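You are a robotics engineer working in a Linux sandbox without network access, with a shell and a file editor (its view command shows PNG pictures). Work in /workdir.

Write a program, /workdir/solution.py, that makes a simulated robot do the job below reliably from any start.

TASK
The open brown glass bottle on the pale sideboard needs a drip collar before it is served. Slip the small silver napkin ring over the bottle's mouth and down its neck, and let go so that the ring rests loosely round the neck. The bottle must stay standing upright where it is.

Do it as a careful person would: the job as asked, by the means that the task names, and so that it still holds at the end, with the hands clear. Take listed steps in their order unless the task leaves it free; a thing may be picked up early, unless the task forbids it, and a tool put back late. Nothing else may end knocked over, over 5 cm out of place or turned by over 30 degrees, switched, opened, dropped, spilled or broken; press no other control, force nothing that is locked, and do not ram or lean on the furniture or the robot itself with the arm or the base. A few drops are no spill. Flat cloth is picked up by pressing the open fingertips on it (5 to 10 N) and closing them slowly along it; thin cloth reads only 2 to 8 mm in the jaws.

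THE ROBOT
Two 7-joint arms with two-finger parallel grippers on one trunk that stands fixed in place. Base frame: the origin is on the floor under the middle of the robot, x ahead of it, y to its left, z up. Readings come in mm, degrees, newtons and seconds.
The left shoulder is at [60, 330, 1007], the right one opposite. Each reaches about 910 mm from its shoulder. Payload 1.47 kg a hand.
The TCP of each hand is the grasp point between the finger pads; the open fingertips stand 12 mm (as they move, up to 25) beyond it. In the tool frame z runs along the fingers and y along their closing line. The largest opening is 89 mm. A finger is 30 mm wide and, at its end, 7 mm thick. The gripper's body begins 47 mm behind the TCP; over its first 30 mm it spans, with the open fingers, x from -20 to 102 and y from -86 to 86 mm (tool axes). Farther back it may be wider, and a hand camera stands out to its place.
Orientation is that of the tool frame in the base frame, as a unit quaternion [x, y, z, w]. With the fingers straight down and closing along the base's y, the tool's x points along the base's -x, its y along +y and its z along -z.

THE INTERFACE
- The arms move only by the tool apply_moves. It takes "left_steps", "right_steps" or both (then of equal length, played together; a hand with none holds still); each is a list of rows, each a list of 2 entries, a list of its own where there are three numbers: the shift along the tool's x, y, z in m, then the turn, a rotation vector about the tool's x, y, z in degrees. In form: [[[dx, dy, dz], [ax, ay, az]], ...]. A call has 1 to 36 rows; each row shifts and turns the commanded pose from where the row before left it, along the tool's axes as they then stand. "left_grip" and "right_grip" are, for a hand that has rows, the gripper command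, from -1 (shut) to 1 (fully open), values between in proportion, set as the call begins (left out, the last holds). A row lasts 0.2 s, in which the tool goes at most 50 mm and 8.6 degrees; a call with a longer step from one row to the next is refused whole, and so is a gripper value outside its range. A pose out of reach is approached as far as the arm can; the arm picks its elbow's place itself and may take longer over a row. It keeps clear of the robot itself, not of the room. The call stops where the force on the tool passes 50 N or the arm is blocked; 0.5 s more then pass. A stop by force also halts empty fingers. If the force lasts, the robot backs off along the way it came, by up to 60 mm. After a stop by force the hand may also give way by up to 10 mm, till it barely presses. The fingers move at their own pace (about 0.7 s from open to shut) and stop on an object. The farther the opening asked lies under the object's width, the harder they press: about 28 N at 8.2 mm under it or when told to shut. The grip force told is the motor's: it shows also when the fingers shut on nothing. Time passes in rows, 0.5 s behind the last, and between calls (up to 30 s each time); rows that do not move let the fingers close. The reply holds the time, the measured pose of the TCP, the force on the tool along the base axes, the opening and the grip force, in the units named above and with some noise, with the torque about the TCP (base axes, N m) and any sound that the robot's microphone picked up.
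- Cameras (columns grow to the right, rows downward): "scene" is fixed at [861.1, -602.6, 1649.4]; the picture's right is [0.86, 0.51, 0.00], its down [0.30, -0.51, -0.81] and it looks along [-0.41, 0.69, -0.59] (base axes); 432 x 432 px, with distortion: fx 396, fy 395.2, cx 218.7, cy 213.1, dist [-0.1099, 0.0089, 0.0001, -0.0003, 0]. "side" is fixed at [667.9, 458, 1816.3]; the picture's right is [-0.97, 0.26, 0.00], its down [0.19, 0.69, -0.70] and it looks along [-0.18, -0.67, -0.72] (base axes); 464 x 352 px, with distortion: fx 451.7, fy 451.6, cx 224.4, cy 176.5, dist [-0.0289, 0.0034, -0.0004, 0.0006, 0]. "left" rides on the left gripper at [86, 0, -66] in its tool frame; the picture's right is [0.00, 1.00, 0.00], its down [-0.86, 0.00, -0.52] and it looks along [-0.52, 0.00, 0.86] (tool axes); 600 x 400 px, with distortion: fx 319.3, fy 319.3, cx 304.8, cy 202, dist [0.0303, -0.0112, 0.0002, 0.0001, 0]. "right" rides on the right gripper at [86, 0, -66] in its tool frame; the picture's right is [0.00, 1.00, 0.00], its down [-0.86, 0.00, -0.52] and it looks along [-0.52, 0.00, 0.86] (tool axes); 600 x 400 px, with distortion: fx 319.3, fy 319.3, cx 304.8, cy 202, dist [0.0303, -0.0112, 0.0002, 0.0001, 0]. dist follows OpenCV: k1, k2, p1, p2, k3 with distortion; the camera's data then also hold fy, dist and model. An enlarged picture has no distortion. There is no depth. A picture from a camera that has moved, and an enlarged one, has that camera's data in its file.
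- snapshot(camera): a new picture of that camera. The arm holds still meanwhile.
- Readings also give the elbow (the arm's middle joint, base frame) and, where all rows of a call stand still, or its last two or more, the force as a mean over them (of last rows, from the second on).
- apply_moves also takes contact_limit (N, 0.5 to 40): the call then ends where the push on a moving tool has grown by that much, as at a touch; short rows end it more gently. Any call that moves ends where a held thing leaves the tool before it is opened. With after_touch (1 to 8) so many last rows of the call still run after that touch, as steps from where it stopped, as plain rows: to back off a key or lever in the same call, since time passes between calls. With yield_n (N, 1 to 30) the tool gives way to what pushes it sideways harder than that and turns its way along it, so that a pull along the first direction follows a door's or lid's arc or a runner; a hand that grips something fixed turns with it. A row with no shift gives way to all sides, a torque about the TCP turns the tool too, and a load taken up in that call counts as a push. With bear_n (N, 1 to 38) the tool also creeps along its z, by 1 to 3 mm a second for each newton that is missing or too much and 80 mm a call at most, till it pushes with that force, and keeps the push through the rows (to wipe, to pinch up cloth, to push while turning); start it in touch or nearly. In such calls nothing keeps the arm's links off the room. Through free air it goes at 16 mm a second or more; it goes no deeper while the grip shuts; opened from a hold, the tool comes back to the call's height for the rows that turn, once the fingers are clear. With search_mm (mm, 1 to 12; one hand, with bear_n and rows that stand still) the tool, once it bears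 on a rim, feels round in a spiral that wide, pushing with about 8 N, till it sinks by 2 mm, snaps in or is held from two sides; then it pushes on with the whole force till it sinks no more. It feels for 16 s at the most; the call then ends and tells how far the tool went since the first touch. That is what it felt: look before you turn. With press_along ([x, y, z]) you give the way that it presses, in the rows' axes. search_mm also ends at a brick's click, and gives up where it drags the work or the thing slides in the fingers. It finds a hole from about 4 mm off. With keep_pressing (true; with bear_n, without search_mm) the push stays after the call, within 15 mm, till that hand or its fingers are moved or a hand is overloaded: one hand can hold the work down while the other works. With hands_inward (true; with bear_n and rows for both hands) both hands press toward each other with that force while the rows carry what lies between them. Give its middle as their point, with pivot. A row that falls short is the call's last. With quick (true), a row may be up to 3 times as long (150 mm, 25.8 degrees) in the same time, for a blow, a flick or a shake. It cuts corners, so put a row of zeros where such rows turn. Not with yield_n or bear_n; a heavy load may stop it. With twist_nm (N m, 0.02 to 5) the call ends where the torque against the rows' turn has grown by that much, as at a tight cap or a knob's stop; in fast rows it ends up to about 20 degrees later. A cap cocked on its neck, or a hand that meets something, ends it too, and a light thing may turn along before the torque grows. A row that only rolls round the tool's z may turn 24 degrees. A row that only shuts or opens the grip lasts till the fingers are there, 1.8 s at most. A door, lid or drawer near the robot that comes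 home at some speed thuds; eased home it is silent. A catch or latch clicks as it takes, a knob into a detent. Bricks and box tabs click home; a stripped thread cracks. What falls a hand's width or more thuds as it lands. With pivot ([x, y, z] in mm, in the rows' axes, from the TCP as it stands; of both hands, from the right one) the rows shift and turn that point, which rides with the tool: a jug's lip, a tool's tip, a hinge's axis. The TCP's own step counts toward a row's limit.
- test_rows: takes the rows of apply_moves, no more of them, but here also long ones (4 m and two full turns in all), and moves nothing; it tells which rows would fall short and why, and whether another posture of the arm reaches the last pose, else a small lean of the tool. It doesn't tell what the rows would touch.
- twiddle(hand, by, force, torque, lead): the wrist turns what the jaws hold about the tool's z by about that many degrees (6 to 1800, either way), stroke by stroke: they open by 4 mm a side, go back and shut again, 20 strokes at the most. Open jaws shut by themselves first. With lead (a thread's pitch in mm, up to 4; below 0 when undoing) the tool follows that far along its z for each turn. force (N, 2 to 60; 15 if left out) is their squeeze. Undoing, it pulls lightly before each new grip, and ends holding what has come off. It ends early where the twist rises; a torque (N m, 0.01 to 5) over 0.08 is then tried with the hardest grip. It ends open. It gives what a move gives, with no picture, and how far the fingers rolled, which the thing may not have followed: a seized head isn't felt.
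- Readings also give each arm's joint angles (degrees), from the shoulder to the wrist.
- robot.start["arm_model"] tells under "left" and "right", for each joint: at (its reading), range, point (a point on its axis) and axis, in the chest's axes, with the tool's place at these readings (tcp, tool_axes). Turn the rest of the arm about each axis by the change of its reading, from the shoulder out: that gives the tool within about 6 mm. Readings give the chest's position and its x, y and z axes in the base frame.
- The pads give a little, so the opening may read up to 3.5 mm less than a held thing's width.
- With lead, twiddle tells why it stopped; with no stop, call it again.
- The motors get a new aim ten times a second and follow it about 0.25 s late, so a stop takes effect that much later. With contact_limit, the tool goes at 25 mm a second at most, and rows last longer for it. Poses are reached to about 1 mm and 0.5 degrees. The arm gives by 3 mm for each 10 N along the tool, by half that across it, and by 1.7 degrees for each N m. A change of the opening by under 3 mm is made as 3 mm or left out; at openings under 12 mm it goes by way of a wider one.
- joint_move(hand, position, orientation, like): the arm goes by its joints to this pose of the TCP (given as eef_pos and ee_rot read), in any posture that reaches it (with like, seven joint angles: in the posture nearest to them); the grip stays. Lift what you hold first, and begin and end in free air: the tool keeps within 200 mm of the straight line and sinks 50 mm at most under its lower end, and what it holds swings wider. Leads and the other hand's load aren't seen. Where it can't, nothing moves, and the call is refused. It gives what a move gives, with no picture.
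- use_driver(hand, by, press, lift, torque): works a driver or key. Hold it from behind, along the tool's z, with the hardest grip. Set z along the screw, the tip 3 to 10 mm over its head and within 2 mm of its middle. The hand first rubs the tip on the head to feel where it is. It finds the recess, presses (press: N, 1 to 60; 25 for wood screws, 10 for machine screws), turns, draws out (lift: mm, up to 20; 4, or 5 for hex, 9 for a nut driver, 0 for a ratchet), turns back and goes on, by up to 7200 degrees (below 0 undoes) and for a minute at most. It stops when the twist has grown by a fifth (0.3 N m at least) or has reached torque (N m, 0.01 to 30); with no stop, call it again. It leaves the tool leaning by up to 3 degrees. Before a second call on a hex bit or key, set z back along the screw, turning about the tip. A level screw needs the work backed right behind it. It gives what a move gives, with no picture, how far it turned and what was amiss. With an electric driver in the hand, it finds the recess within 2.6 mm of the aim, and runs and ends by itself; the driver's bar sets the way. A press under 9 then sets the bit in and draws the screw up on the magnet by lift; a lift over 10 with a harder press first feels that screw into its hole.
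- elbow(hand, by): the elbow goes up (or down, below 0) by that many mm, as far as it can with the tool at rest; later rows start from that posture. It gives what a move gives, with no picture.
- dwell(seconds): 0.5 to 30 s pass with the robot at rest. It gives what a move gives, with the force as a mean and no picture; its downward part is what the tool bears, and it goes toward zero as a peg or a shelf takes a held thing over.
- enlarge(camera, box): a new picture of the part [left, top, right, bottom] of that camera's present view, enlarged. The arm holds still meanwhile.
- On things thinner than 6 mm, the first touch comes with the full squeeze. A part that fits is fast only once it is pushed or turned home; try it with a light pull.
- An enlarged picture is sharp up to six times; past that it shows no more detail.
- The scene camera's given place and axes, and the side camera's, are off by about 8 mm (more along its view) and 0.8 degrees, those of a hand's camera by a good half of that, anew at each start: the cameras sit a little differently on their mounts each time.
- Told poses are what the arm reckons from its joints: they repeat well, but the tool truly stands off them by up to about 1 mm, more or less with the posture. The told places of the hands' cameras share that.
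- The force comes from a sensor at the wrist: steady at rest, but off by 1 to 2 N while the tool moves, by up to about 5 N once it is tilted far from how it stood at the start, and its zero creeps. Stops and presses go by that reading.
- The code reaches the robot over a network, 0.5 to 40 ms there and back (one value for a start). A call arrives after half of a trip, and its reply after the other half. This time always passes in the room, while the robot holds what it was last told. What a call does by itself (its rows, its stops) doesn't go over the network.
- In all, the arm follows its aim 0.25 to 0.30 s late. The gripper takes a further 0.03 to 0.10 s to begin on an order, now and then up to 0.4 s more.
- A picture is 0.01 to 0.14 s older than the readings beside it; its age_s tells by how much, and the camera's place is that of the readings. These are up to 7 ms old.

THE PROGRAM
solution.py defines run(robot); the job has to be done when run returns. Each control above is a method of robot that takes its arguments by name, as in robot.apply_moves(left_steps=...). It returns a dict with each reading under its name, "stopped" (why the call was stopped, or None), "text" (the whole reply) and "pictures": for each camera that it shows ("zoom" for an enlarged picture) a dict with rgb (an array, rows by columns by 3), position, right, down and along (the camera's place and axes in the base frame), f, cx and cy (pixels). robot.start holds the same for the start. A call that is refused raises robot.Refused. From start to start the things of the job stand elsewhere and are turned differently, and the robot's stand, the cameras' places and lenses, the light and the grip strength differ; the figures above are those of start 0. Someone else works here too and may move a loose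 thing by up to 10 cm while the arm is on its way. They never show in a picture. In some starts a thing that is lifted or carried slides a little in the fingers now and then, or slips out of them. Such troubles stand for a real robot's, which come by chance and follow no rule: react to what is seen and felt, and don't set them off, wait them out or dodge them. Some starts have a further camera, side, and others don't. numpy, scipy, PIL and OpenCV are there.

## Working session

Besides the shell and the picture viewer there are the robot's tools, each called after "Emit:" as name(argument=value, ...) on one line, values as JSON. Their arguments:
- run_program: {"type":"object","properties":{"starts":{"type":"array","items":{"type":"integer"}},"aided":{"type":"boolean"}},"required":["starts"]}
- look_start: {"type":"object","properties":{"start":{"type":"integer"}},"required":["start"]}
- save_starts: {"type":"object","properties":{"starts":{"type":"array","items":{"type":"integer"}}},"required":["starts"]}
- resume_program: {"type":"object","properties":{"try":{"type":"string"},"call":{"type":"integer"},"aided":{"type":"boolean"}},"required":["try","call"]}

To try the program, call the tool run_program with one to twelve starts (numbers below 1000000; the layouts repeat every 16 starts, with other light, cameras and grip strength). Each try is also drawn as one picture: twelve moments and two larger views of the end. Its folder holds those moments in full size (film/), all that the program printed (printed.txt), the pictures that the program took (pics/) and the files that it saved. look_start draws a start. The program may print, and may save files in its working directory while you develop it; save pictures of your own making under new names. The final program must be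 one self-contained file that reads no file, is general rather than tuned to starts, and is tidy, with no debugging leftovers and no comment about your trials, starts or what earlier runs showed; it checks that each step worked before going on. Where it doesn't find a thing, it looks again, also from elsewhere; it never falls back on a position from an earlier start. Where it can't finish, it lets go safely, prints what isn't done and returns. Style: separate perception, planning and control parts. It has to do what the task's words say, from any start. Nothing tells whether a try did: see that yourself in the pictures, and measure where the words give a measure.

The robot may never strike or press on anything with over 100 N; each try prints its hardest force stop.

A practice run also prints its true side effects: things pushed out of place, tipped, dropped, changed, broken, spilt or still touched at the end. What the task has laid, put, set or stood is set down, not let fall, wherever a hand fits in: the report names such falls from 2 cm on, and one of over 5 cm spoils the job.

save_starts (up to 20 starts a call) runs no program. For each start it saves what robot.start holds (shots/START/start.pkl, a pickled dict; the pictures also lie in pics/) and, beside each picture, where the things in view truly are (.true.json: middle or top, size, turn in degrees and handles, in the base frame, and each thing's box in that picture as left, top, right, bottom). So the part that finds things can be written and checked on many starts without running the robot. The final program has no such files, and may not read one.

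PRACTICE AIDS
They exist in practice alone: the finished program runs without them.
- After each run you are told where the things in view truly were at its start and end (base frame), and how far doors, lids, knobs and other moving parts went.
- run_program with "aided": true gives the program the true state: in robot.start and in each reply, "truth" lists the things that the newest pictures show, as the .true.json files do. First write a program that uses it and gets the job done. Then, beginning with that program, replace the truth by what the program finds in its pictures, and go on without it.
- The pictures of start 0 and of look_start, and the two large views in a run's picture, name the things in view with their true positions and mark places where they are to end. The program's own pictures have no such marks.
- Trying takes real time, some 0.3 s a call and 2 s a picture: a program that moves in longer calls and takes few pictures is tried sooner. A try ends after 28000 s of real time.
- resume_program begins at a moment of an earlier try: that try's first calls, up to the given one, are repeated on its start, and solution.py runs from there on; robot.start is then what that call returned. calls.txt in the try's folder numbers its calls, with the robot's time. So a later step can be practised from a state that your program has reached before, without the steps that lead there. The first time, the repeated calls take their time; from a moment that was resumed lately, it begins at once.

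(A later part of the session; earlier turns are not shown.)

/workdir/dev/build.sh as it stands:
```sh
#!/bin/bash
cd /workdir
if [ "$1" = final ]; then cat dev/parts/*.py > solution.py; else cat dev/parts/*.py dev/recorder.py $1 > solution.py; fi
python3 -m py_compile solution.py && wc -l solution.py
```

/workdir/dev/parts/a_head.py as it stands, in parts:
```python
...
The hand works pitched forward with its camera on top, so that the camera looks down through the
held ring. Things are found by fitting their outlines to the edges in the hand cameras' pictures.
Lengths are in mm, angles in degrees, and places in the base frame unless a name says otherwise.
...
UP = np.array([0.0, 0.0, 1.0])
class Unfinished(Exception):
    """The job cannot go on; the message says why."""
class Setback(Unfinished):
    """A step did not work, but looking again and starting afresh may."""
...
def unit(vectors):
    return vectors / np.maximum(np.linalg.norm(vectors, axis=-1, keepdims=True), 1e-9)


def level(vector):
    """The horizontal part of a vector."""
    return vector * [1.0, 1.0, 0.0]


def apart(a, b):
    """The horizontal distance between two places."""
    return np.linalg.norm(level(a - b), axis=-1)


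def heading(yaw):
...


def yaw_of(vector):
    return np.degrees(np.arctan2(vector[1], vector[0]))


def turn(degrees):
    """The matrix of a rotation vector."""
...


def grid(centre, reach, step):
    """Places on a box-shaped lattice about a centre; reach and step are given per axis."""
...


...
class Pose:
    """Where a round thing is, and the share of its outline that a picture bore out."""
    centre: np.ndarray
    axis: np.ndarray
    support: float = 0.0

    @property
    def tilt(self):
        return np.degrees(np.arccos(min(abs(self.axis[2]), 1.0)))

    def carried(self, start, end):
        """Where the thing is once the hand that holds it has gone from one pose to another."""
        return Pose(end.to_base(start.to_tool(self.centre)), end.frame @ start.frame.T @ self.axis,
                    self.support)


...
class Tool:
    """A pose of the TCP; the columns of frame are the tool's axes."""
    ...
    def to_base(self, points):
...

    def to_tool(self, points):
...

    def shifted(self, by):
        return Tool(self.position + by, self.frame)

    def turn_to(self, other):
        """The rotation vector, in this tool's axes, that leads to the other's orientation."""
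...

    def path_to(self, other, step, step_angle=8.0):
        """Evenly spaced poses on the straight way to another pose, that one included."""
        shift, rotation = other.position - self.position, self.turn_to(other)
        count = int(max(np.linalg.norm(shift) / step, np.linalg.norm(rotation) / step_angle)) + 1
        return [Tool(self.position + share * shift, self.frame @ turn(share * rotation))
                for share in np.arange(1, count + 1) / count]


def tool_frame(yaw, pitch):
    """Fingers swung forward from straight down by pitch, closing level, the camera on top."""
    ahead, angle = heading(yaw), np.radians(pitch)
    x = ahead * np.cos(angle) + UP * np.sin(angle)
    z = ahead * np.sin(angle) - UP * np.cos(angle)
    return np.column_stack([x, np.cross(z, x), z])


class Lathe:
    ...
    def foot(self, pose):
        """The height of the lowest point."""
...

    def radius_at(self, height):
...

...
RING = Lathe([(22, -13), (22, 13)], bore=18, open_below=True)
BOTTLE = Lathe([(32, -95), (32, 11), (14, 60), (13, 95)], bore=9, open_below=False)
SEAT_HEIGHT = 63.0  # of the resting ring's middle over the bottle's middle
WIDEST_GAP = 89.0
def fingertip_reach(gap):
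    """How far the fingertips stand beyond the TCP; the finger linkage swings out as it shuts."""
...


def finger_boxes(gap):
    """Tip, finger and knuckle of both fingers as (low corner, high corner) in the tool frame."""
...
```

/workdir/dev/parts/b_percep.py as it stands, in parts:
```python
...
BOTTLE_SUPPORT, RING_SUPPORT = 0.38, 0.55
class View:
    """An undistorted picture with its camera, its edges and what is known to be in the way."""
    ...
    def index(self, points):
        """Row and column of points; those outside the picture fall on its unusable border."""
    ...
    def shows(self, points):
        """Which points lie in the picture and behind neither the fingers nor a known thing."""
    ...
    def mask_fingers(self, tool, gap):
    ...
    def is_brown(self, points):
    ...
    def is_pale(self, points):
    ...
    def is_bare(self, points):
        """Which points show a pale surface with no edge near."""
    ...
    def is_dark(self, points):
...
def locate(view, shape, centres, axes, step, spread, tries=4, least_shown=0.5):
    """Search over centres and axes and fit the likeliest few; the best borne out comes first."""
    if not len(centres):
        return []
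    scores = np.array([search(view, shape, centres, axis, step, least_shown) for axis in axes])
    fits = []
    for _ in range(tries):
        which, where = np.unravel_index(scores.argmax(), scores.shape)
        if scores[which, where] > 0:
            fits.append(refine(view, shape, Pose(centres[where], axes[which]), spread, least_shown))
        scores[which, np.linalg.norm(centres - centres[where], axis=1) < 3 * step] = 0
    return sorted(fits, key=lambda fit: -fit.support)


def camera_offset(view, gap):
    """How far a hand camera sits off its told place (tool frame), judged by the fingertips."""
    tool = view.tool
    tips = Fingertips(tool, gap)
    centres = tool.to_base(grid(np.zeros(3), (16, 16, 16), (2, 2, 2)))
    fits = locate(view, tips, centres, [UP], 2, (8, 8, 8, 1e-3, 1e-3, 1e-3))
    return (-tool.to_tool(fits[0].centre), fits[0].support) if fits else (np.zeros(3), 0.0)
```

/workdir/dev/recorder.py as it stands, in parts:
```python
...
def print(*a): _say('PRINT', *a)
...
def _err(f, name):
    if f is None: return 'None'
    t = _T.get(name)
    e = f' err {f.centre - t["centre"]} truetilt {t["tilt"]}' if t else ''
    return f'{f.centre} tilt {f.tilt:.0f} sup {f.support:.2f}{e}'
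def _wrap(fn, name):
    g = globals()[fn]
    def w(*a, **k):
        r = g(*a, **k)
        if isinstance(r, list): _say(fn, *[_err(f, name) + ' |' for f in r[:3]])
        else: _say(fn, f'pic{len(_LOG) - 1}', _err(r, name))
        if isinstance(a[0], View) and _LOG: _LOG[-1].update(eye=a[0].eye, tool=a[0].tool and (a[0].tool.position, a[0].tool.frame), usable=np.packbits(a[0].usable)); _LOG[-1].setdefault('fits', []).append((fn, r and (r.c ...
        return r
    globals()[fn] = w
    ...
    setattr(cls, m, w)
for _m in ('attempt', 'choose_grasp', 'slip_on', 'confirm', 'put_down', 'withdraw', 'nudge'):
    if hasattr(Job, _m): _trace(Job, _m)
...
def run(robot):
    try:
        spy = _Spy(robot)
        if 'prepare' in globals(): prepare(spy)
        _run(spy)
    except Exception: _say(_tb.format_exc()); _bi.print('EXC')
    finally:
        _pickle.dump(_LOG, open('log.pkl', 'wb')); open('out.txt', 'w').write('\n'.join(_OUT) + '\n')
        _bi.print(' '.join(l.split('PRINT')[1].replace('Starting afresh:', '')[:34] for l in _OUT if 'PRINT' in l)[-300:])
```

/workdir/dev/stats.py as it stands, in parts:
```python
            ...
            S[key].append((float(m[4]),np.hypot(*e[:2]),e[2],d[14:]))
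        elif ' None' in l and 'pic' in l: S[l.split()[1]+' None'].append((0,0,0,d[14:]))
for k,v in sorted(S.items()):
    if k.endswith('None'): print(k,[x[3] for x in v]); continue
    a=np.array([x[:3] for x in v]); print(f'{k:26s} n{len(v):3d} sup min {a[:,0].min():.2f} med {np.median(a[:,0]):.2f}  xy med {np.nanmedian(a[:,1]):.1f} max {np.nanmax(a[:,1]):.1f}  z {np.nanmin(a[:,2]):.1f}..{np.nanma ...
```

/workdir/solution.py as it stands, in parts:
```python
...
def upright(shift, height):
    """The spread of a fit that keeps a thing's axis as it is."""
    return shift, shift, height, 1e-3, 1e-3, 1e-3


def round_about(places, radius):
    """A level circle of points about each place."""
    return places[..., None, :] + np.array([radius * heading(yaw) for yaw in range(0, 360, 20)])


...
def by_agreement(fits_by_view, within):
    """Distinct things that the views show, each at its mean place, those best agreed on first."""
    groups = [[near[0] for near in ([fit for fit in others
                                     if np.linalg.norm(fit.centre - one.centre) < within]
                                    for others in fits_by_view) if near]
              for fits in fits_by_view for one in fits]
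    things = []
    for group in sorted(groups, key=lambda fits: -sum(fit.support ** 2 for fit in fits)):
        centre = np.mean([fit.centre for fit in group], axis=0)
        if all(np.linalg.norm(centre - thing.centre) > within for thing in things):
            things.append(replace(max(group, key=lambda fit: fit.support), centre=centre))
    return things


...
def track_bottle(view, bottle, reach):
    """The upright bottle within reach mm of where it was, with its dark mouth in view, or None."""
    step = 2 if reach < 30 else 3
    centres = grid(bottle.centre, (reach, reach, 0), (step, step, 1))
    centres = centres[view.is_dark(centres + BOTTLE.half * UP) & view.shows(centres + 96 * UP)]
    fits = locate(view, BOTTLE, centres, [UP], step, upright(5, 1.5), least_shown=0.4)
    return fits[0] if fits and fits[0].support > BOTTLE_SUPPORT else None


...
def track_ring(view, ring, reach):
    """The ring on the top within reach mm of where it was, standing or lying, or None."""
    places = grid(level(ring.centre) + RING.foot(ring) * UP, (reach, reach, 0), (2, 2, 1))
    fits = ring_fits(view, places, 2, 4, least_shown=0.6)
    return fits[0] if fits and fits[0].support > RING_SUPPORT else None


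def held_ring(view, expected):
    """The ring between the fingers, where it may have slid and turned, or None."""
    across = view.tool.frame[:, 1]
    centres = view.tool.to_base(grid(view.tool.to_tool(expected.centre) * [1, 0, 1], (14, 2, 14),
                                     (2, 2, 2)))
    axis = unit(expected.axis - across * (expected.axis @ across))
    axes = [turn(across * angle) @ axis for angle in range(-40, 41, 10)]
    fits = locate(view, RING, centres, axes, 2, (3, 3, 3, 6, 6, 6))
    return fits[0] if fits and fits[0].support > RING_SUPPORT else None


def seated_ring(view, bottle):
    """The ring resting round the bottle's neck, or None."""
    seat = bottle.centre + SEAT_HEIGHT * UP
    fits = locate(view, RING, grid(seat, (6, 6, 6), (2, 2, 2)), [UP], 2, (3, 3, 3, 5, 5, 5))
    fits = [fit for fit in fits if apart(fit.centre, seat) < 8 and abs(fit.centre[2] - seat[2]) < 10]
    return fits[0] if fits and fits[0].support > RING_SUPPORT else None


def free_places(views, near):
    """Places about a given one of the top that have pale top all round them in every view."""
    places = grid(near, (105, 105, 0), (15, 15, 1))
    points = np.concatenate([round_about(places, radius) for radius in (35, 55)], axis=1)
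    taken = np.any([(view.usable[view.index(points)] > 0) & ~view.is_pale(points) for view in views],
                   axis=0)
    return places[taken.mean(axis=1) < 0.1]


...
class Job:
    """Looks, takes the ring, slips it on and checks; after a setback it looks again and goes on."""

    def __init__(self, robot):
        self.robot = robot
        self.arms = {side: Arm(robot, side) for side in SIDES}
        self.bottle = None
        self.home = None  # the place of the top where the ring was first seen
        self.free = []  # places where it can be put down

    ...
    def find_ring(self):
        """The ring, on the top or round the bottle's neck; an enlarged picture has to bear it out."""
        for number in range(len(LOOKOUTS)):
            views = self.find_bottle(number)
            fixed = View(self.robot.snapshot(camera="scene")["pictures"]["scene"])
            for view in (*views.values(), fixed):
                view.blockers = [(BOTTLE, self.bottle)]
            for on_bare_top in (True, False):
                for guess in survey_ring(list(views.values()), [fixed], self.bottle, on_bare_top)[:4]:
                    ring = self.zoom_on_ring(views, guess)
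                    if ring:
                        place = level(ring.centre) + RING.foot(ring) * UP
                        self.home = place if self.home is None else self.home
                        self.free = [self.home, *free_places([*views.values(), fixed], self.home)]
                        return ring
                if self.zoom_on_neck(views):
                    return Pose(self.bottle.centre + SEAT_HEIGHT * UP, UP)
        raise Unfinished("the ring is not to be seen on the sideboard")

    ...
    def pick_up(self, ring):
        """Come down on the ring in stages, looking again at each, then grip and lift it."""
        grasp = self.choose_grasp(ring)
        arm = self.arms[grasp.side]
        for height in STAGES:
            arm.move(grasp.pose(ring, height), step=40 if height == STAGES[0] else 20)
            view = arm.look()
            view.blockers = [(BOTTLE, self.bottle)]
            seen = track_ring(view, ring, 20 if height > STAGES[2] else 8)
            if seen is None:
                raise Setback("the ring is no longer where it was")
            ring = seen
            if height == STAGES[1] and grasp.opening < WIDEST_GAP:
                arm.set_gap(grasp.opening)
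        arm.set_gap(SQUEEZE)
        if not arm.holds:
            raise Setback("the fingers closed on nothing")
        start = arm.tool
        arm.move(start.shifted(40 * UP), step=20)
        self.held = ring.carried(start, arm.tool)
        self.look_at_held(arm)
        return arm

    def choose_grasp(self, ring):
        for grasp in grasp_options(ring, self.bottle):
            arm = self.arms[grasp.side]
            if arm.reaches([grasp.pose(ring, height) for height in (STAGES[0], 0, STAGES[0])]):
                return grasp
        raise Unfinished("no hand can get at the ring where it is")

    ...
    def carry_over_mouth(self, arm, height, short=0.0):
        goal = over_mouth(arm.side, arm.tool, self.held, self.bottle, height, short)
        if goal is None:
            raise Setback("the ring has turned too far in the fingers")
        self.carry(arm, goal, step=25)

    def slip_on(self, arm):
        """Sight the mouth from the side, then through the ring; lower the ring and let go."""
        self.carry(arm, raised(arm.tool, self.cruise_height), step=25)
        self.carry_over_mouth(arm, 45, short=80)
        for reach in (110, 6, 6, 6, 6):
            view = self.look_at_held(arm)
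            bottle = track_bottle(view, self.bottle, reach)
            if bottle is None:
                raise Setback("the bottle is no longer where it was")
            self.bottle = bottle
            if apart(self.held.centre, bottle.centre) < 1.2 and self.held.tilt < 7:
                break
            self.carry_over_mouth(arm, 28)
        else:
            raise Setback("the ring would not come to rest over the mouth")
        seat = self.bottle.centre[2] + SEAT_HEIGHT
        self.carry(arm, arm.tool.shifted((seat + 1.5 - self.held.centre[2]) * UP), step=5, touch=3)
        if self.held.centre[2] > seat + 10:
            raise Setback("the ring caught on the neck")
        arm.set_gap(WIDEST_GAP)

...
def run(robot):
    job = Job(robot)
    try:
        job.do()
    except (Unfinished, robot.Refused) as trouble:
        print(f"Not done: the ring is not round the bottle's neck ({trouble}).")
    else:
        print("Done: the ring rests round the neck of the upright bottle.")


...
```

View /tmp/s.png

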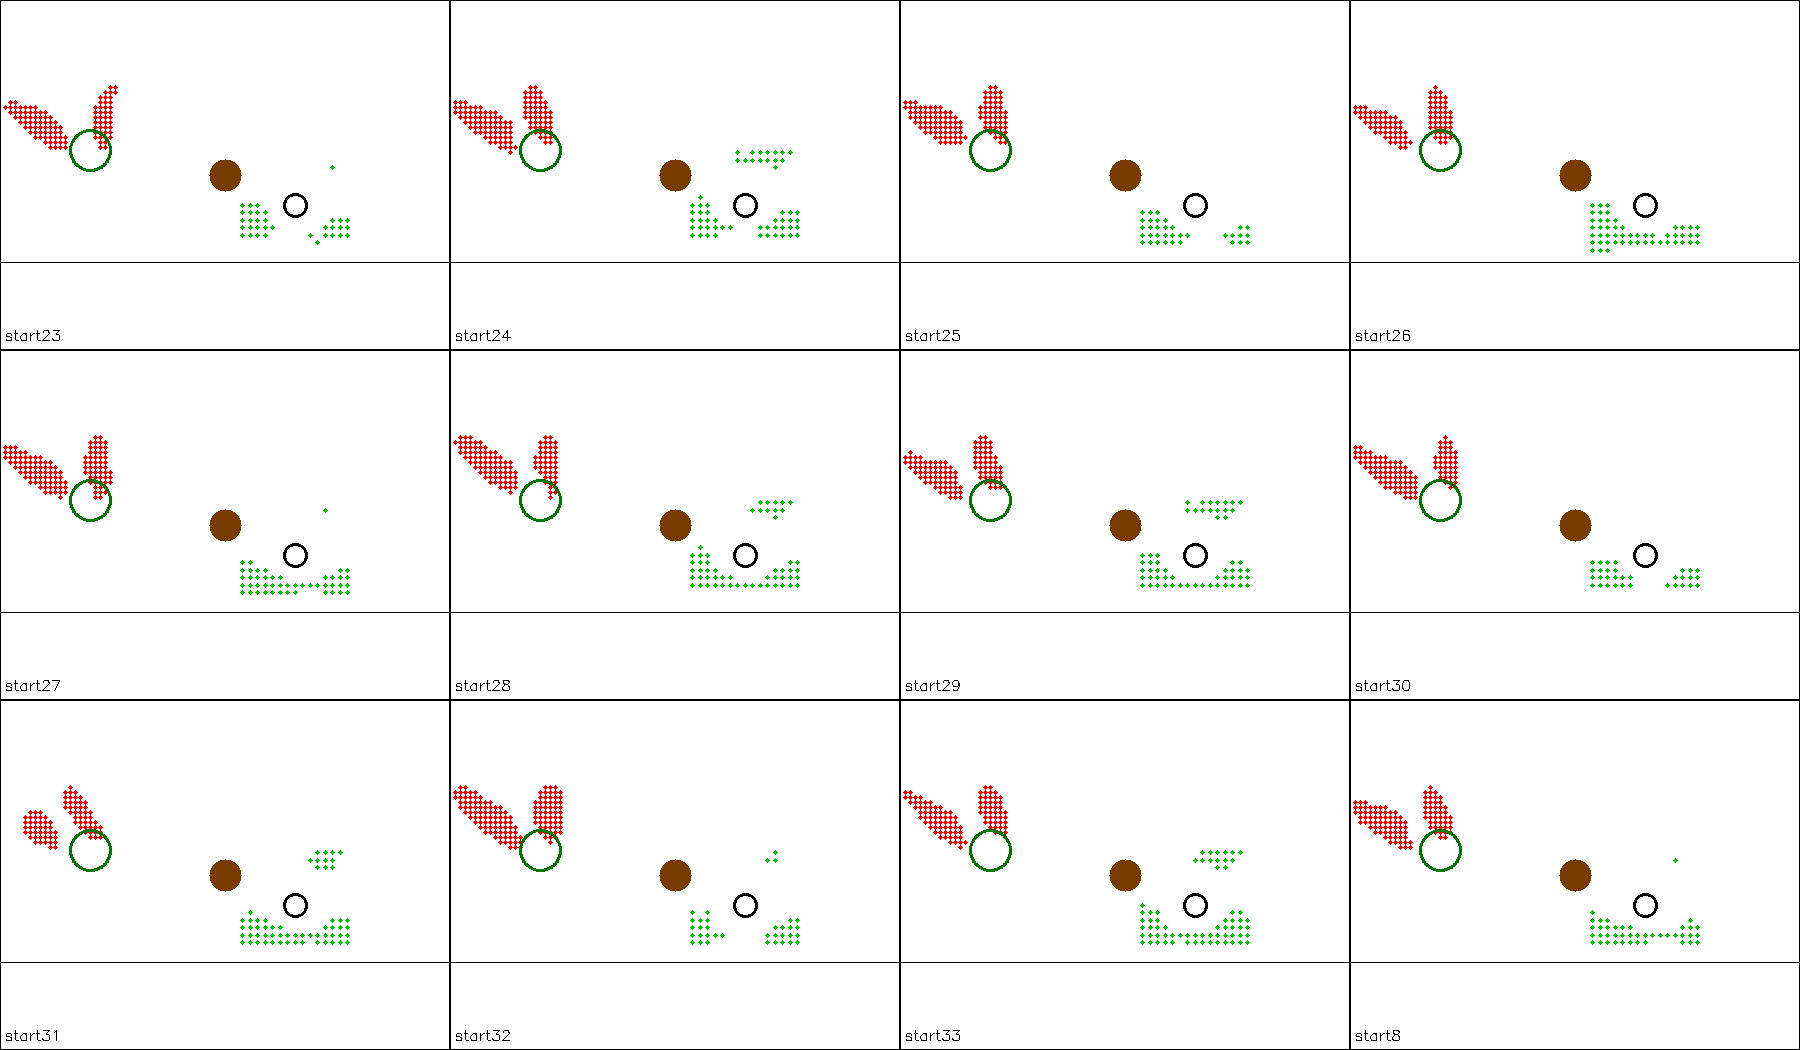

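```bash
cd /workdir; python3 - <<'E'
p='/workdir/dev/parts/a_head.py'; s=open(p).read()
s=s.replace('''    def shifted(self, by):''','''    @property
    def yaw(self):
        return yaw_of(np.cross(UP, self.frame[:, 1]))

    def shifted(self, by):''')
s=s.replace('''def tool_frame(yaw, pitch):''','''def path_through(start, goals, step):
    return [pose for before, goal in zip([start, *goals], goals) for pose in before.path_to(goal, step)]


def tool_frame(yaw, pitch):''')
s=s.replace("def path_to(self, other, step, step_angle=8.0):","def path_to(self, other, step):").replace("np.linalg.norm(rotation) / step_angle","np.linalg.norm(rotation) / 7.5")
open(p,'w').write(s)
E
cat > dev/parts/c_find.py <<'E'


def upright(shift, height):
    """The spread of a fit that keeps a thing's axis as it is."""
    return shift, shift, height, 1e-3, 1e-3, 1e-3


def best(fits, least_support):
    """The best borne out of some fits; None unless it has that much support."""
    fit = max(filter(None, fits), key=lambda fit: fit.support, default=None)
    return fit if fit and fit.support > least_support else None


def round_about(places, radius):
    """A level circle of points about each place."""
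    return places[..., None, :] + np.array([radius * heading(yaw) for yaw in range(0, 360, 20)])


def by_agreement(fits_by_view, within):
    """Distinct things that the views show, each at its mean place, those best agreed on first."""
    groups = [list(filter(None, (best([fit for fit in others if np.linalg.norm(fit.centre - one.centre) < within], 0)
                                 for others in fits_by_view)))
              for fits in fits_by_view for one in fits]
    things = []
    for group in sorted(groups, key=lambda fits: -sum(fit.support ** 2 for fit in fits)):
        centre = np.mean([fit.centre for fit in group], axis=0)
        if all(np.linalg.norm(centre - thing.centre) > within for thing in things):
            things.append(replace(best(group, 0), centre=centre))
    return things


def survey_bottle(views):
    """Where a brown bottle may stand on a pale top within reach, the likeliest place first."""
    reachable = grid(np.array([700.0, 0.0, 1050.0]), (350, 600, 300), (8, 8, 20))
    heights = np.linspace(-10, 85, 6)[:, None]
    fits_by_view = []
    for view in views:
        aside = unit(np.cross(view.axes[2], UP)) * BOTTLE.radius_at(heights)
        body = np.vstack([UP * heights + share * aside for share in (-0.6, 0, 0.6)])
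        centres = reachable[view.shows(reachable)]
        centres = centres[view.is_brown(centres[:, None] + body).mean(axis=1) > 0.4]
        centres = centres[view.is_pale(round_about(centres - BOTTLE.half * UP, 55)).mean(axis=1) > 0.3]
        fits = locate(view, BOTTLE, centres, [UP], 8, upright(20, 20), tries=8, least_shown=0.8)
        fits_by_view.append([fit for fit in fits if fit.support > BOTTLE_SUPPORT
                             and view.is_brown(fit.centre + body).mean() > 0.4])
    return by_agreement(fits_by_view, 30)


def track_bottle(view, bottle, reach, height_reach=0):
    """The upright bottle within reach mm of where it was, with its dark mouth in view, or None."""
    step = 2 if reach < 30 else 3
    centres = grid(bottle.centre, (reach, reach, height_reach), (step, step, 3))
    mouths = centres + BOTTLE.half * UP
    centres = centres[view.is_dark(mouths) & view.shows(mouths)]
    return best(locate(view, BOTTLE, centres, [UP], step, upright(5, 1.5 + height_reach / 2),
                       least_shown=0.4), BOTTLE_SUPPORT)


def ring_fits(view, places, step, **options):
    """Fits of the ring standing or lying on these places of a top."""
    return (locate(view, RING, places + RING.half * UP, [UP], step, upright(5, 4), **options)
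            + locate(view, RING, places + RING.radius * UP, [heading(a) for a in range(0, 180, 15)],
                     step, (5, 5, 4, 1e-3, 1e-3, 10), **options))


def survey_ring(views, bottle, least_bare):
    """Where the ring may be, with that share of bare top round it; the likeliest place first."""
    fits_by_view = []
    for view in views:
        places = grid(bottle.centre - BOTTLE.half * UP, (350, 450, 0), (3, 3, 1))
        places = places[(apart(places, bottle.centre) > BOTTLE.radius)
                        & view.shows(places + RING.half * UP)]
        places = places[view.is_bare(round_about(places, 48)).mean(axis=1) >= least_bare]
        fits_by_view.append([fit for fit in ring_fits(view, places, 3, tries=12, least_shown=0.9)
                             if fit.support > RING_SUPPORT - 0.15])
    return by_agreement(fits_by_view, 22)


def track_ring(view, ring, reach):
    """The ring on the top within reach mm of where it was, standing or lying, or None."""
    places = grid(level(ring.centre) + RING.foot(ring) * UP, (reach, reach, 3), (2, 2, 3))
    return best(ring_fits(view, places, 2, least_shown=0.6), RING_SUPPORT)


def held_ring(view, expected):
    """The ring between the fingers, where it may have slid and turned, or None."""
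    tool = view.tool
    centres = tool.to_base(grid(tool.to_tool(expected.centre) * [1, 0, 1], (14, 2, 14), (2, 2, 2)))
    axes = [turn(tool.frame[:, 1] * angle) @ expected.axis for angle in range(-40, 41, 10)]
    return best(locate(view, RING, centres, axes, 2, (3, 3, 3, 6, 6, 6)), RING_SUPPORT)


def seated_ring(view, bottle):
    """The ring resting round the bottle's neck, or None."""
    seat = bottle.centre + SEAT_HEIGHT * UP
    fits = locate(view, RING, grid(seat, (6, 6, 6), (2, 2, 2)), [UP], 2, (3, 3, 3, 6, 6, 6))
    return best([fit for fit in fits if np.linalg.norm(fit.centre - seat) < 10], RING_SUPPORT)


def free_places(views, near):
    """Places about a given one of the top that have pale top all round them in every view."""
    places = grid(near, (75, 105, 0), (15, 15, 1))
    points = np.concatenate([round_about(places, radius) for radius in (35, 55)], axis=1)
    taken = np.any([(view.usable[view.index(points)] > 0) & ~view.is_pale(points) for view in views],
                   axis=0)
    return places[taken.mean(axis=1) < 0.1]


def tall_things(views, bottle):
    """Places of the top that two views show in different hues: something tall stands there."""
    places = grid(bottle.centre - BOTTLE.half * UP + [30, 0, 0], (150, 450, 0), (10, 10, 1))
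    places = places[views[0].shows(places) & views[1].shows(places)]
    one, other = (unit(view.colour[view.index(places)] + 15) for view in views)
    places = places[np.linalg.norm(one - other, axis=1) > 0.3]
    return places[(apart(places[:, None], places) < 25).sum(axis=1) > 15]
E
cat > dev/parts/d_plan.py <<'E'


# --------------------------------------------------------------------------------------------------
# Planning
# --------------------------------------------------------------------------------------------------

SIDES = {"left": 1.0, "right": -1.0}
PITCH = 60.0  # fingers straight down don't reach so high a top; this leaves the wrist clear of it
CRUISE = 2 * BOTTLE.half + 58  # the TCP's height over the top at which a held ring clears the mouth
STAGES = (CRUISE - 28, 100.0, 50.0, 0.0)  # heights over the grasp at which the hand looks again
OPENINGS = (WIDEST_GAP, 66.0, 56.0)

# Where the left hand looks over the top from (x, y, z, yaw, pitch); the right hand's are mirrored.
LOOKOUTS = [(420, 270, 1320, -30, 72), (520, 210, 1340, -15, 55), (500, 360, 1340, -5, 62),
            (360, 200, 1310, -10, 80)]


def shoulder(side):
    return np.array([60.0, 330.0 * SIDES[side], 1007.0])


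def bearing(side, place):
    """The yaw at which that arm points straight at a place."""
    return yaw_of(place - shoulder(side))


def lookout(side, number):
    x, y, z, yaw, pitch = LOOKOUTS[number]
    return Tool(np.array([x, y * SIDES[side], z]), tool_frame(yaw * SIDES[side], pitch))


def raised(tool, height):
    """The pose straight above, where it is lower than that."""
    return tool.shifted(UP * max(height - tool.position[2], 0.0))


def lowest_fingertip(tool):
    """The height of the fingertips' lowest corner while they grip the ring."""
    reach = fingertip_reach(2 * RING.radius)
    return tool.to_base(np.array([[-15, 0, reach], [15, 0, reach]]))[:, 2].min()


def askew(ring, yaw):
    """How far a lying ring's axis is turned from a heading; a standing ring has no such turn."""
    return abs((yaw_of(ring.axis) - yaw + 90) % 180 - 90) if ring.tilt > 45 else 0.0


@dataclass(frozen=True)
class Scene:
    """What is known of the sideboard: the bottle, other tall things and free places of the top."""
    bottle: Pose
    tall: np.ndarray
    free: np.ndarray

    @property
    def cruise_height(self):
        return BOTTLE.foot(self.bottle) + CRUISE

    def clearance(self, tools, gap):
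        """The least room between the fingers, camera and wrist at these poses and what stands."""
        heights = np.linspace(-BOTTLE.half, BOTTLE.half - 8, 24)
        centres = np.vstack([self.bottle.centre + heights[:, None] * UP, self.tall[::3] + 100 * UP])
        radii = np.r_[BOTTLE.radius_at(heights), np.full(len(self.tall[::3]), 75)]
        boxes = finger_boxes(gap) + [((20, -45, -95), (105, 45, -47)), ((-50, -60, -300), (50, 60, -77))]
        low, high = (np.array(corners)[:, None] for corners in zip(*boxes))
        balls = np.array([tool.to_tool(centres) for tool in tools])[:, None]
        return (np.linalg.norm(balls - np.clip(balls, low, high), axis=-1) - radii).min()


@dataclass(frozen=True)
class Grasp:
    """A way to take the ring between the fingers from the top that it is on."""
    side: str
    yaw: float
    opening: float

    def width(self, ring):
        angle = np.radians(askew(ring, self.yaw))
        return 2 * (RING.radius * np.cos(angle) + RING.half * np.sin(angle))

    def pose(self, ring, height):
        """The TCP on its steep way down, this high over the grasp."""
        tool = Tool(level(ring.centre) - heading(self.yaw) * (2 + height / 3),
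                    tool_frame(self.yaw, PITCH))
        return tool.shifted(UP * (RING.foot(ring) + 4.5 - lowest_fingertip(tool) + height))

    def clearance(self, ring, scene):
        way = [self.pose(ring, height) for height in np.linspace(0, STAGES[0], 12)]
        return min(scene.clearance(way, self.opening), scene.clearance(way[:1], self.width(ring)))


def cheapest_first(options):
    return [option for _, option in sorted(options, key=lambda pair: pair[0])]


def grasp_options(ring, scene):
    """The grasps that have room, the roomiest, squarest and least stretched first."""
    options = []
    for side, swing, opening in product(SIDES, range(-90, 91, 10), OPENINGS):
        grasp = Grasp(side, bearing(side, ring.centre) + swing, opening)
        room = grasp.clearance(ring, scene)
        if room > 5 and opening > grasp.width(ring) + 11:
            stretch = max(apart(thing.centre, shoulder(side)) for thing in (ring, scene.bottle))
            skew = askew(ring, grasp.yaw)
            options.append((stretch / 10 + abs(swing) / 2 + 2 * max(30 - room, 0)
                            + (WIDEST_GAP - opening) / 3 + (skew if skew < 25 else 70), grasp))
    return cheapest_first(options)


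def holding_at(tool, ring, frame, centre):
    """The pose, in that orientation, at which the ring now held by the tool has that middle."""
    return Tool(centre - frame @ tool.to_tool(ring.centre), frame)


def over_mouth(side, tool, ring, bottle, height, short=0.0):
    """The pose that holds the ring level, its middle this high over the mouth; None if it can't."""
    yaw = bearing(side, bottle.centre)
    frames = [tool_frame(yaw, pitch) for pitch in np.arange(45, 85, 0.5)]
    frame = max(frames, key=lambda frame: abs(frame[2] @ tool.frame.T @ ring.axis))
    goal = holding_at(tool, ring, frame,
                      bottle.centre + (BOTTLE.half + height) * UP - short * heading(yaw))
    return goal if ring.carried(tool, goal).tilt < 7 else None


def resting_poses(side, tool, ring, scene):
    """Poses that rest the held ring on a free place, the most useful first.

    Tilted by less than some 57 degrees, the ring settles on its end. Where the wrist cannot bring
    it that far, it is laid down pointing along the arm, to be taken squarely the next time.
    """
    options = []
    for place, pitch, swing in product(scene.free, range(5, 66, 5), (0, -35, 35)):
        goal = holding_at(tool, ring, tool_frame(bearing(side, place) + swing, pitch), place)
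        there = ring.carried(tool, goal)
        goal = goal.shifted(UP * (place[2] - min(RING.foot(there), lowest_fingertip(goal))))
        cost = abs(swing) + apart(place, scene.free[0]) / 5 + max(150 - apart(place, scene.bottle.centre), 0)
        if there.tilt < 48 and not swing:
            options.append((cost + there.tilt, goal))
        elif there.tilt > 75 and pitch == PITCH:
            options.append((cost + 200 + 2 * askew(there, bearing(side, place)), goal))
    return cheapest_first(options)


def ways_to(tool, goals, gap, scene):
    """For each goal on the top that has room, the way there: low if that is clear, else over all."""
    least_room = min(scene.clearance([tool], gap) - 1, 20)
    for goal in goals:
        hover = Tool(goal.position + 45 * UP, tool_frame(goal.yaw, PITCH))
        landing = [hover, goal.shifted(20 * UP), goal]
        if scene.clearance(path_through(hover, landing, 15), WIDEST_GAP) > 15:
            low = scene.clearance(tool.path_to(hover, 15), gap) > least_room
            yield landing if low else [raised(pose, scene.cruise_height) for pose in (tool, hover)] + landing
E
cat > dev/parts/e_ctrl.py <<'E'


# --------------------------------------------------------------------------------------------------
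# Control
# --------------------------------------------------------------------------------------------------

STILL = [[0.0, 0.0, 0.0], [0.0, 0.0, 0.0]]


class Arm:
    """One arm with its gripper, its camera and the ring that it may hold."""

    def __init__(self, robot, side):
        self.robot, self.side = robot, side
        self._grip = None  # the held ring's pose, and the tool's at that moment
        self._note(robot.start)
        self._lens = view = View(robot.start["pictures"][side])
        self._mount = view.axes @ (self.tool.position - view.eye), view.axes @ self.tool.frame
        self._camera_offset = Pose(np.zeros(3), UP)

    def _note(self, reply):
        self.tool = Tool(np.array(reply[f"{self.side}_eef_pos"], float),
                         Rotation.from_quat(reply[f"{self.side}_ee_rot"]).as_matrix())
        self.gap = reply[f"{self.side}_finger_gap"]
        if reply[f"{self.side}_grip_force"] < 4:
            self._grip = None

    @property
    def ring(self):
        """Where the held ring now is; None for an empty hand."""
        return self._grip and self._grip[0].carried(self._grip[1], self.tool)

    def _rows(self, path):
        return [[(before.to_tool(after.position) / 1000).tolist(), before.turn_to(after).tolist()]
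                for before, after in zip([self.tool, *path], path)]

    def _play(self, rows, **options):
        reply = self.robot.apply_moves(**{f"{self.side}_steps": rows}, **options)
        self._note(reply)
        return reply["stopped"]

    def reaches(self, goals):
        reply = self.robot.test_rows(**{f"{self.side}_steps": self._rows(goals)})
        return "every row is in reach" in reply["text"]

    def move(self, *goals, step=40.0, touch=None):
        """Go through the poses in straight lines; with touch (N), tell whether a touch ended it."""
        path, carrying = path_through(self.tool, goals, step), self.ring
        for first in range(0, len(path), 35):
            stopped = self._play(self._rows(path[first:first + 35]) + [STILL],
                                 **{"contact_limit": touch} if touch else {})
            if carrying and not self.ring:
                raise Setback("the ring slipped out of the fingers")
            if stopped and touch:
                return True
            if stopped:
                raise Setback(f"the {self.side} arm was stopped ({stopped})")
        if np.linalg.norm(self.tool.position - goals[-1].position) > 6:
            raise Setback(f"the {self.side} arm fell short of its aim")
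        return False

    def set_gap(self, gap):
        if abs(gap - self.gap) > 1.5:
            self._play([STILL], **{f"{self.side}_grip": 2 * gap / WIDEST_GAP - 1})

    def grip(self, ring, gap):
        """Close on the ring, which the fingers bring to their middle."""
        centre = self.tool.to_base(self.tool.to_tool(ring.centre) * [1, 0, 1])
        self._grip = replace(ring, centre=centre), self.tool
        self.set_gap(gap)
        if not self.ring:
            raise Setback("the fingers closed on nothing")

    def turn_camera_up(self):
        """Roll the hand most of a half turn, the way round that the wrist's range allows."""
        self._play([[STILL[0], [0.0, 0.0, -20.0 * SIDES[self.side]]]] * 8)

    def _view(self, picture, calibrate):
        view = View(picture)
        view.tool = Tool(view.eye + self._mount[0] @ view.axes, view.axes.T @ self._mount[1])
        if calibrate:
            self._camera_offset = best([self._camera_offset, camera_offset(view, self.gap)], -1)
        view.eye = view.eye + view.tool.frame @ self._camera_offset.centre
        view.mask_fingers(view.tool, self.gap)
        return view

    def look(self):
        """A new view; while the fingers are wide open it also tells where the camera truly sits."""
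        picture = self.robot.snapshot(camera=self.side)["pictures"][self.side]
        return self._view(picture, calibrate=self.gap > WIDEST_GAP - 2)

    def look_at_ring(self):
        """A new view past the held ring, which also tells how that now sits in the fingers."""
        view = self.look()
        ring = held_ring(view, self.ring)
        if ring is None:
            raise Setback("the ring is not to be seen between the fingers")
        self._grip, view.blockers = (ring, view.tool), [(RING, ring)]
        return view

    def zoom(self, place, radius, *blockers):
        """An enlarged view of what lies within radius mm of a place."""
        local = self._mount[1] @ (self.tool.to_tool(place) - self._camera_offset.centre) + self._mount[0]
        scale = self._lens.focal / max(local[2], 1.0)
        half = min(radius * scale[0], self._lens.size.min() / 2)
        middle = np.clip(local[:2] * scale + self._lens.middle, half, self._lens.size - half)
        box = [int(edge) for edge in (*(middle - half), *(middle + half))]
        view = self._view(self.robot.enlarge(camera=self.side, box=box)["pictures"]["zoom"], False)
        view.blockers = blockers
        return view
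E
cat > dev/parts/f_job.py <<'E'


# --------------------------------------------------------------------------------------------------
# The job
# --------------------------------------------------------------------------------------------------

ATTEMPTS = 30
SURE = 0.68  # a ring borne out this well ends the search


class Job:
    """Looks, takes the ring, slips it on and checks; after a setback it looks again and goes on."""

    def __init__(self, robot):
        self.robot = robot
        self.arms = {side: Arm(robot, side) for side in SIDES}
        self.scene = None
        self.home = None  # the place of the top where the ring was first seen
        self.taken_at = None  # the pose in which the ring was last gripped
        self.hindered = []  # poses that a hand came down to but found no room at

    @property
    def holder(self):
        return next((arm for arm in self.arms.values() if arm.ring), None)

    def do(self):
        self.spread_hands()
        for _ in range(ATTEMPTS):
            try:
                if self.advance():
                    return
            except Setback as setback:
                print(f"Looking again: {setback}.")
            self.withdraw()
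        raise Unfinished("there were too many setbacks")

    def advance(self):
        """Go on from how things now are; tells whether the ring is seen resting round the neck."""
        if self.holder:
            self.holder.move(raised(self.taken_at, self.scene.cruise_height), step=25)
            self.scene = replace(self.scene, bottle=self.find_bottle(0)[0])
            self.put_down(self.holder)
            return False
        ring = self.find_ring()
        if ring.centre[2] > self.scene.bottle.centre[2]:
            return True
        arm = self.pick_up(ring)
        goal = over_mouth(arm.side, arm.tool, arm.ring, self.scene.bottle, 45)
        if goal and arm.reaches([raised(arm.tool, goal.position[2]), goal, goal.shifted(-80 * UP)]):
            self.slip_on(arm)
        else:
            self.put_down(arm)
        return False

    def spread_hands(self):
        for side, arm in self.arms.items():
            arm.move(Tool(np.array([330.0, 270.0 * SIDES[side], 1340.0]), arm.tool.frame))
        for arm in self.arms.values():
            arm.turn_camera_up()

    def withdraw(self):
        """Take a hand that is low straight up, over everything; an empty one opens first."""
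        for arm, _ in product(self.arms.values(), range(3)):
            if self.scene and arm.tool.position[2] < self.scene.cruise_height - 6:
                if not arm.ring:
                    arm.set_gap(max(arm.gap, min(OPENINGS)))
                carrying = Tool(arm.tool.position, tool_frame(arm.tool.yaw, PITCH))
                with suppress(Setback):
                    arm.move(raised(carrying, self.scene.cruise_height), step=25)

    def give_up(self):
        """Put a held ring back where it was taken, and take the hands clear."""
        with suppress(Unfinished, self.robot.Refused):
            self.withdraw()
            if self.holder:
                self.set_down(self.holder, self.way_back(self.holder))
        with suppress(self.robot.Refused):
            self.withdraw()

    def find_bottle(self, first_lookout):
        """The bottle, the enlarged view that bore it out, and the free arms' views, nearest first."""
        free_arms = [arm for arm in self.arms.values() if not arm.ring]
        for number in range(first_lookout, len(LOOKOUTS)):
            for arm in free_arms:
                arm.move(lookout(arm.side, number))
                arm.set_gap(WIDEST_GAP)
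            views = {arm: arm.look() for arm in free_arms}
            for guess in survey_bottle(views.values())[:3]:
                views = dict(sorted(views.items(), key=lambda item: apart(item[1].eye, guess.centre)))
                for arm in views:
                    close = arm.zoom(guess.centre, 125)
                    bottle = track_bottle(close, guess, 16, height_reach=9)
                    if bottle:
                        return bottle, close, views
        raise Unfinished("no upright open bottle is to be seen")

    def find_ring(self):
        """Survey the sideboard; gives the ring, be it on the top or round the bottle's neck."""
        for number in range(len(LOOKOUTS)):
            bottle, close, views = self.find_bottle(number)
            for view in (close, *views.values()):
                view.blockers = [(BOTTLE, bottle)]
            ring = seated_ring(close, bottle)
            sightings = self.ring_sightings(views, bottle)
            while not best([ring], SURE) and (sighting := next(sightings, None)):
                ring = best([ring, sighting], RING_SUPPORT)
            if ring:
                if self.home is None:
                    self.home = level(ring.centre) + RING.foot(ring) * UP
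                fixed = View(self.robot.snapshot(camera="scene")["pictures"]["scene"])
                self.scene = Scene(bottle, tall_things(list(views.values()), bottle),
                                   np.vstack([self.home, free_places([*views.values(), fixed], self.home)]))
                return ring
        raise Unfinished("the ring is not to be seen on the sideboard")

    @staticmethod
    def ring_sightings(views, bottle):
        """Enlarge one likely place after another, first those amid bare top, and give what is a ring."""
        for least_bare in (0.35, 0.0):
            for guess in survey_ring(views.values(), bottle, least_bare)[:5]:
                for arm, view in views.items():
                    if view.shows(round_about(guess.centre, RING.radius)).mean() > 0.8:
                        ring = track_ring(arm.zoom(guess.centre, 65, (BOTTLE, bottle)), guess, 18)
                        if ring:
                            yield ring

    def choose_grasp(self, ring):
        for grasp in grasp_options(ring, self.scene):
            high, low = grasp.pose(ring, STAGES[0]), grasp.pose(ring, 0)
            hindered = any(apart(low.position, pose.position) < 10 and np.linalg.norm(low.turn_to(pose)) < 15
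                           for pose in self.hindered)
            if not hindered and self.arms[grasp.side].reaches([high, low, raised(low, high.position[2])]):
                return grasp
        raise Unfinished("no hand can get at the ring where it is")

    def pick_up(self, ring):
        """Come down on the ring in stages, looking again at each, then grip and lift it."""
        grasp = self.choose_grasp(ring)
        arm = self.arms[grasp.side]
        arm.move(grasp.pose(ring, STAGES[0]))
        bottle = track_bottle(arm.look(), self.scene.bottle, 12) or self.scene.bottle
        self.scene = replace(self.scene, bottle=bottle)
        arm.set_gap(grasp.opening)
        ring = self.find_again(arm, ring, 20)
        for height in STAGES[1:]:
            if (grasp.clearance(ring, self.scene) < 2
                    or arm.move(grasp.pose(ring, height), step=20, touch=4 if height < STAGES[1] else None)):
                self.hindered.append(grasp.pose(ring, 0))
                raise Setback("the hand has no room beside the ring")
            ring = self.find_again(arm, ring, 12)
        if apart(grasp.pose(ring, 0).position, arm.tool.position) > 5:
            raise Setback("the ring is not midway between the fingers")
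        self.taken_at = arm.tool
        arm.grip(ring, 2 * (RING.radius if askew(ring, grasp.yaw) < 25 else RING.half) - 6)
        arm.move(arm.tool.shifted(40 * UP), step=20)
        return arm

    def find_again(self, arm, ring, reach):
        ring = track_ring(arm.zoom(ring.centre, 55, (BOTTLE, self.scene.bottle)), ring, reach)
        if ring is None:
            raise Setback("the ring is no longer where it was")
        return ring

    def carry_over_mouth(self, arm, height, short=0.0):
        goal = over_mouth(arm.side, arm.tool, arm.ring, self.scene.bottle, height, short)
        if goal is None:
            raise Setback("the ring has turned too far in the fingers")
        arm.move(raised(arm.tool, goal.position[2]), goal, step=25)

    def sight_mouth(self, arm, reach):
        """Find ring and bottle in one picture; tells whether the ring is level right over the mouth."""
        bottle = track_bottle(arm.look_at_ring(), self.scene.bottle, reach)
        if bottle is None:
            raise Setback("the bottle is no longer where it was")
        self.scene = replace(self.scene, bottle=bottle)
        return apart(arm.ring.centre, bottle.centre) < 1.2 and arm.ring.tilt < 7

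    def slip_on(self, arm):
        """Sight the mouth from the side, then through the ring; lower the ring and let go."""
        self.carry_over_mouth(arm, 42, short=80)
        self.sight_mouth(arm, 110)
        for _ in range(7):
            self.carry_over_mouth(arm, 28)
            if self.sight_mouth(arm, 8):
                seat = self.scene.bottle.centre[2] + SEAT_HEIGHT
                arm.move(arm.tool.shifted((seat - 1 - arm.ring.centre[2]) * UP), step=5, touch=3)
                if arm.ring.centre[2] < seat + 8:
                    arm.set_gap(WIDEST_GAP)
                    return
        raise Setback("the ring would not go down the neck")

    def way_back(self, arm):
        return [raised(arm.tool, self.taken_at.position[2] + 40), raised(self.taken_at, arm.tool.position[2]),
                self.taken_at.shifted(20 * UP), self.taken_at]

    def put_down(self, arm):
        """Put the ring on a free place, to take it afresh."""
        goals = resting_poses(arm.side, arm.tool, arm.ring, self.scene)
        way = next(filter(arm.reaches, ways_to(arm.tool, goals, arm.gap, self.scene)), None)
        self.set_down(arm, way or self.way_back(arm))

    @staticmethod
    def set_down(arm, way):
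        arm.move(*way[:-1], step=25)
        if not arm.move(way[-1].shifted(-10 * UP), step=3, touch=3):
            raise Setback("the ring met no top to rest on")
        arm.set_gap(min(OPENINGS))


def run(robot):
    job = Job(robot)
    try:
        job.do()
    except (Unfinished, robot.Refused) as trouble:
        job.give_up()
        print(f"Not done: the ring is not seen round the bottle's neck; {trouble}.")
    else:
        print("Done: the ring rests round the neck of the upright bottle.")
E
python3 - <<'E'
p='/workdir/dev/parts/b_percep.py'; s=open(p).read()
s=s.replace('''    fits = locate(view, tips, centres, [UP], 2, (8, 8, 8, 1e-3, 1e-3, 1e-3))
    return (-tool.to_tool(fits[0].centre), fits[0].support) if fits else (np.zeros(3), 0.0)
''','''    fit = best(locate(view, tips, centres, [UP], 2, upright(8, 8)), 0.3)
    return fit and replace(fit, centre=-tool.to_tool(fit.centre))
''')
s=s.replace('''"""Search over centres and axes and fit the likeliest few; the best borne out comes first."""''','''"""Search over centres and axes, and fit the likeliest few."""''').replace("    return sorted(fits, key=lambda fit: -fit.support)\n","    return fits\n")
open(p,'w').write(s)
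p='/workdir/dev/recorder.py'; s=open(p).read()
s=s.replace("'attempt', 'choose_grasp', 'slip_on', 'confirm', 'put_down', 'withdraw', 'nudge'","'advance', 'choose_grasp', 'slip_on', 'put_down', 'withdraw', 'give_up'").replace("Starting afresh:","Looking again: the")
s=s.replace("def _wrap(fn, name):","_best, _B = best, [0]\ndef best(fits, least):\n    fits = list(fits); f = _best(fits, -1); _B[0] = f.support if f else 0\n    return _best(fits, least)\ndef _wrap(fn, name):").replace("if f is None: return 'None'","if f is None: return f'None {_B[0]:.2f}'")
s=s.replace("[:34]","[:26]")
open(p,'w').write(s)
p='/workdir/dev/stats.py'; s=open(p).read()
s=s.replace("append((0,0,0,d[14:]))","append((float(l.split()[-1]),0,0,d[14:]))").replace("print(k,[x[3] for x in v])","print(k,len(v),sorted([(x[0],x[3][9:]) for x in v])[::-1][:8])")
open(p,'w').write(s)
E
dev/build.sh
```

```text
1059 solution.py
```

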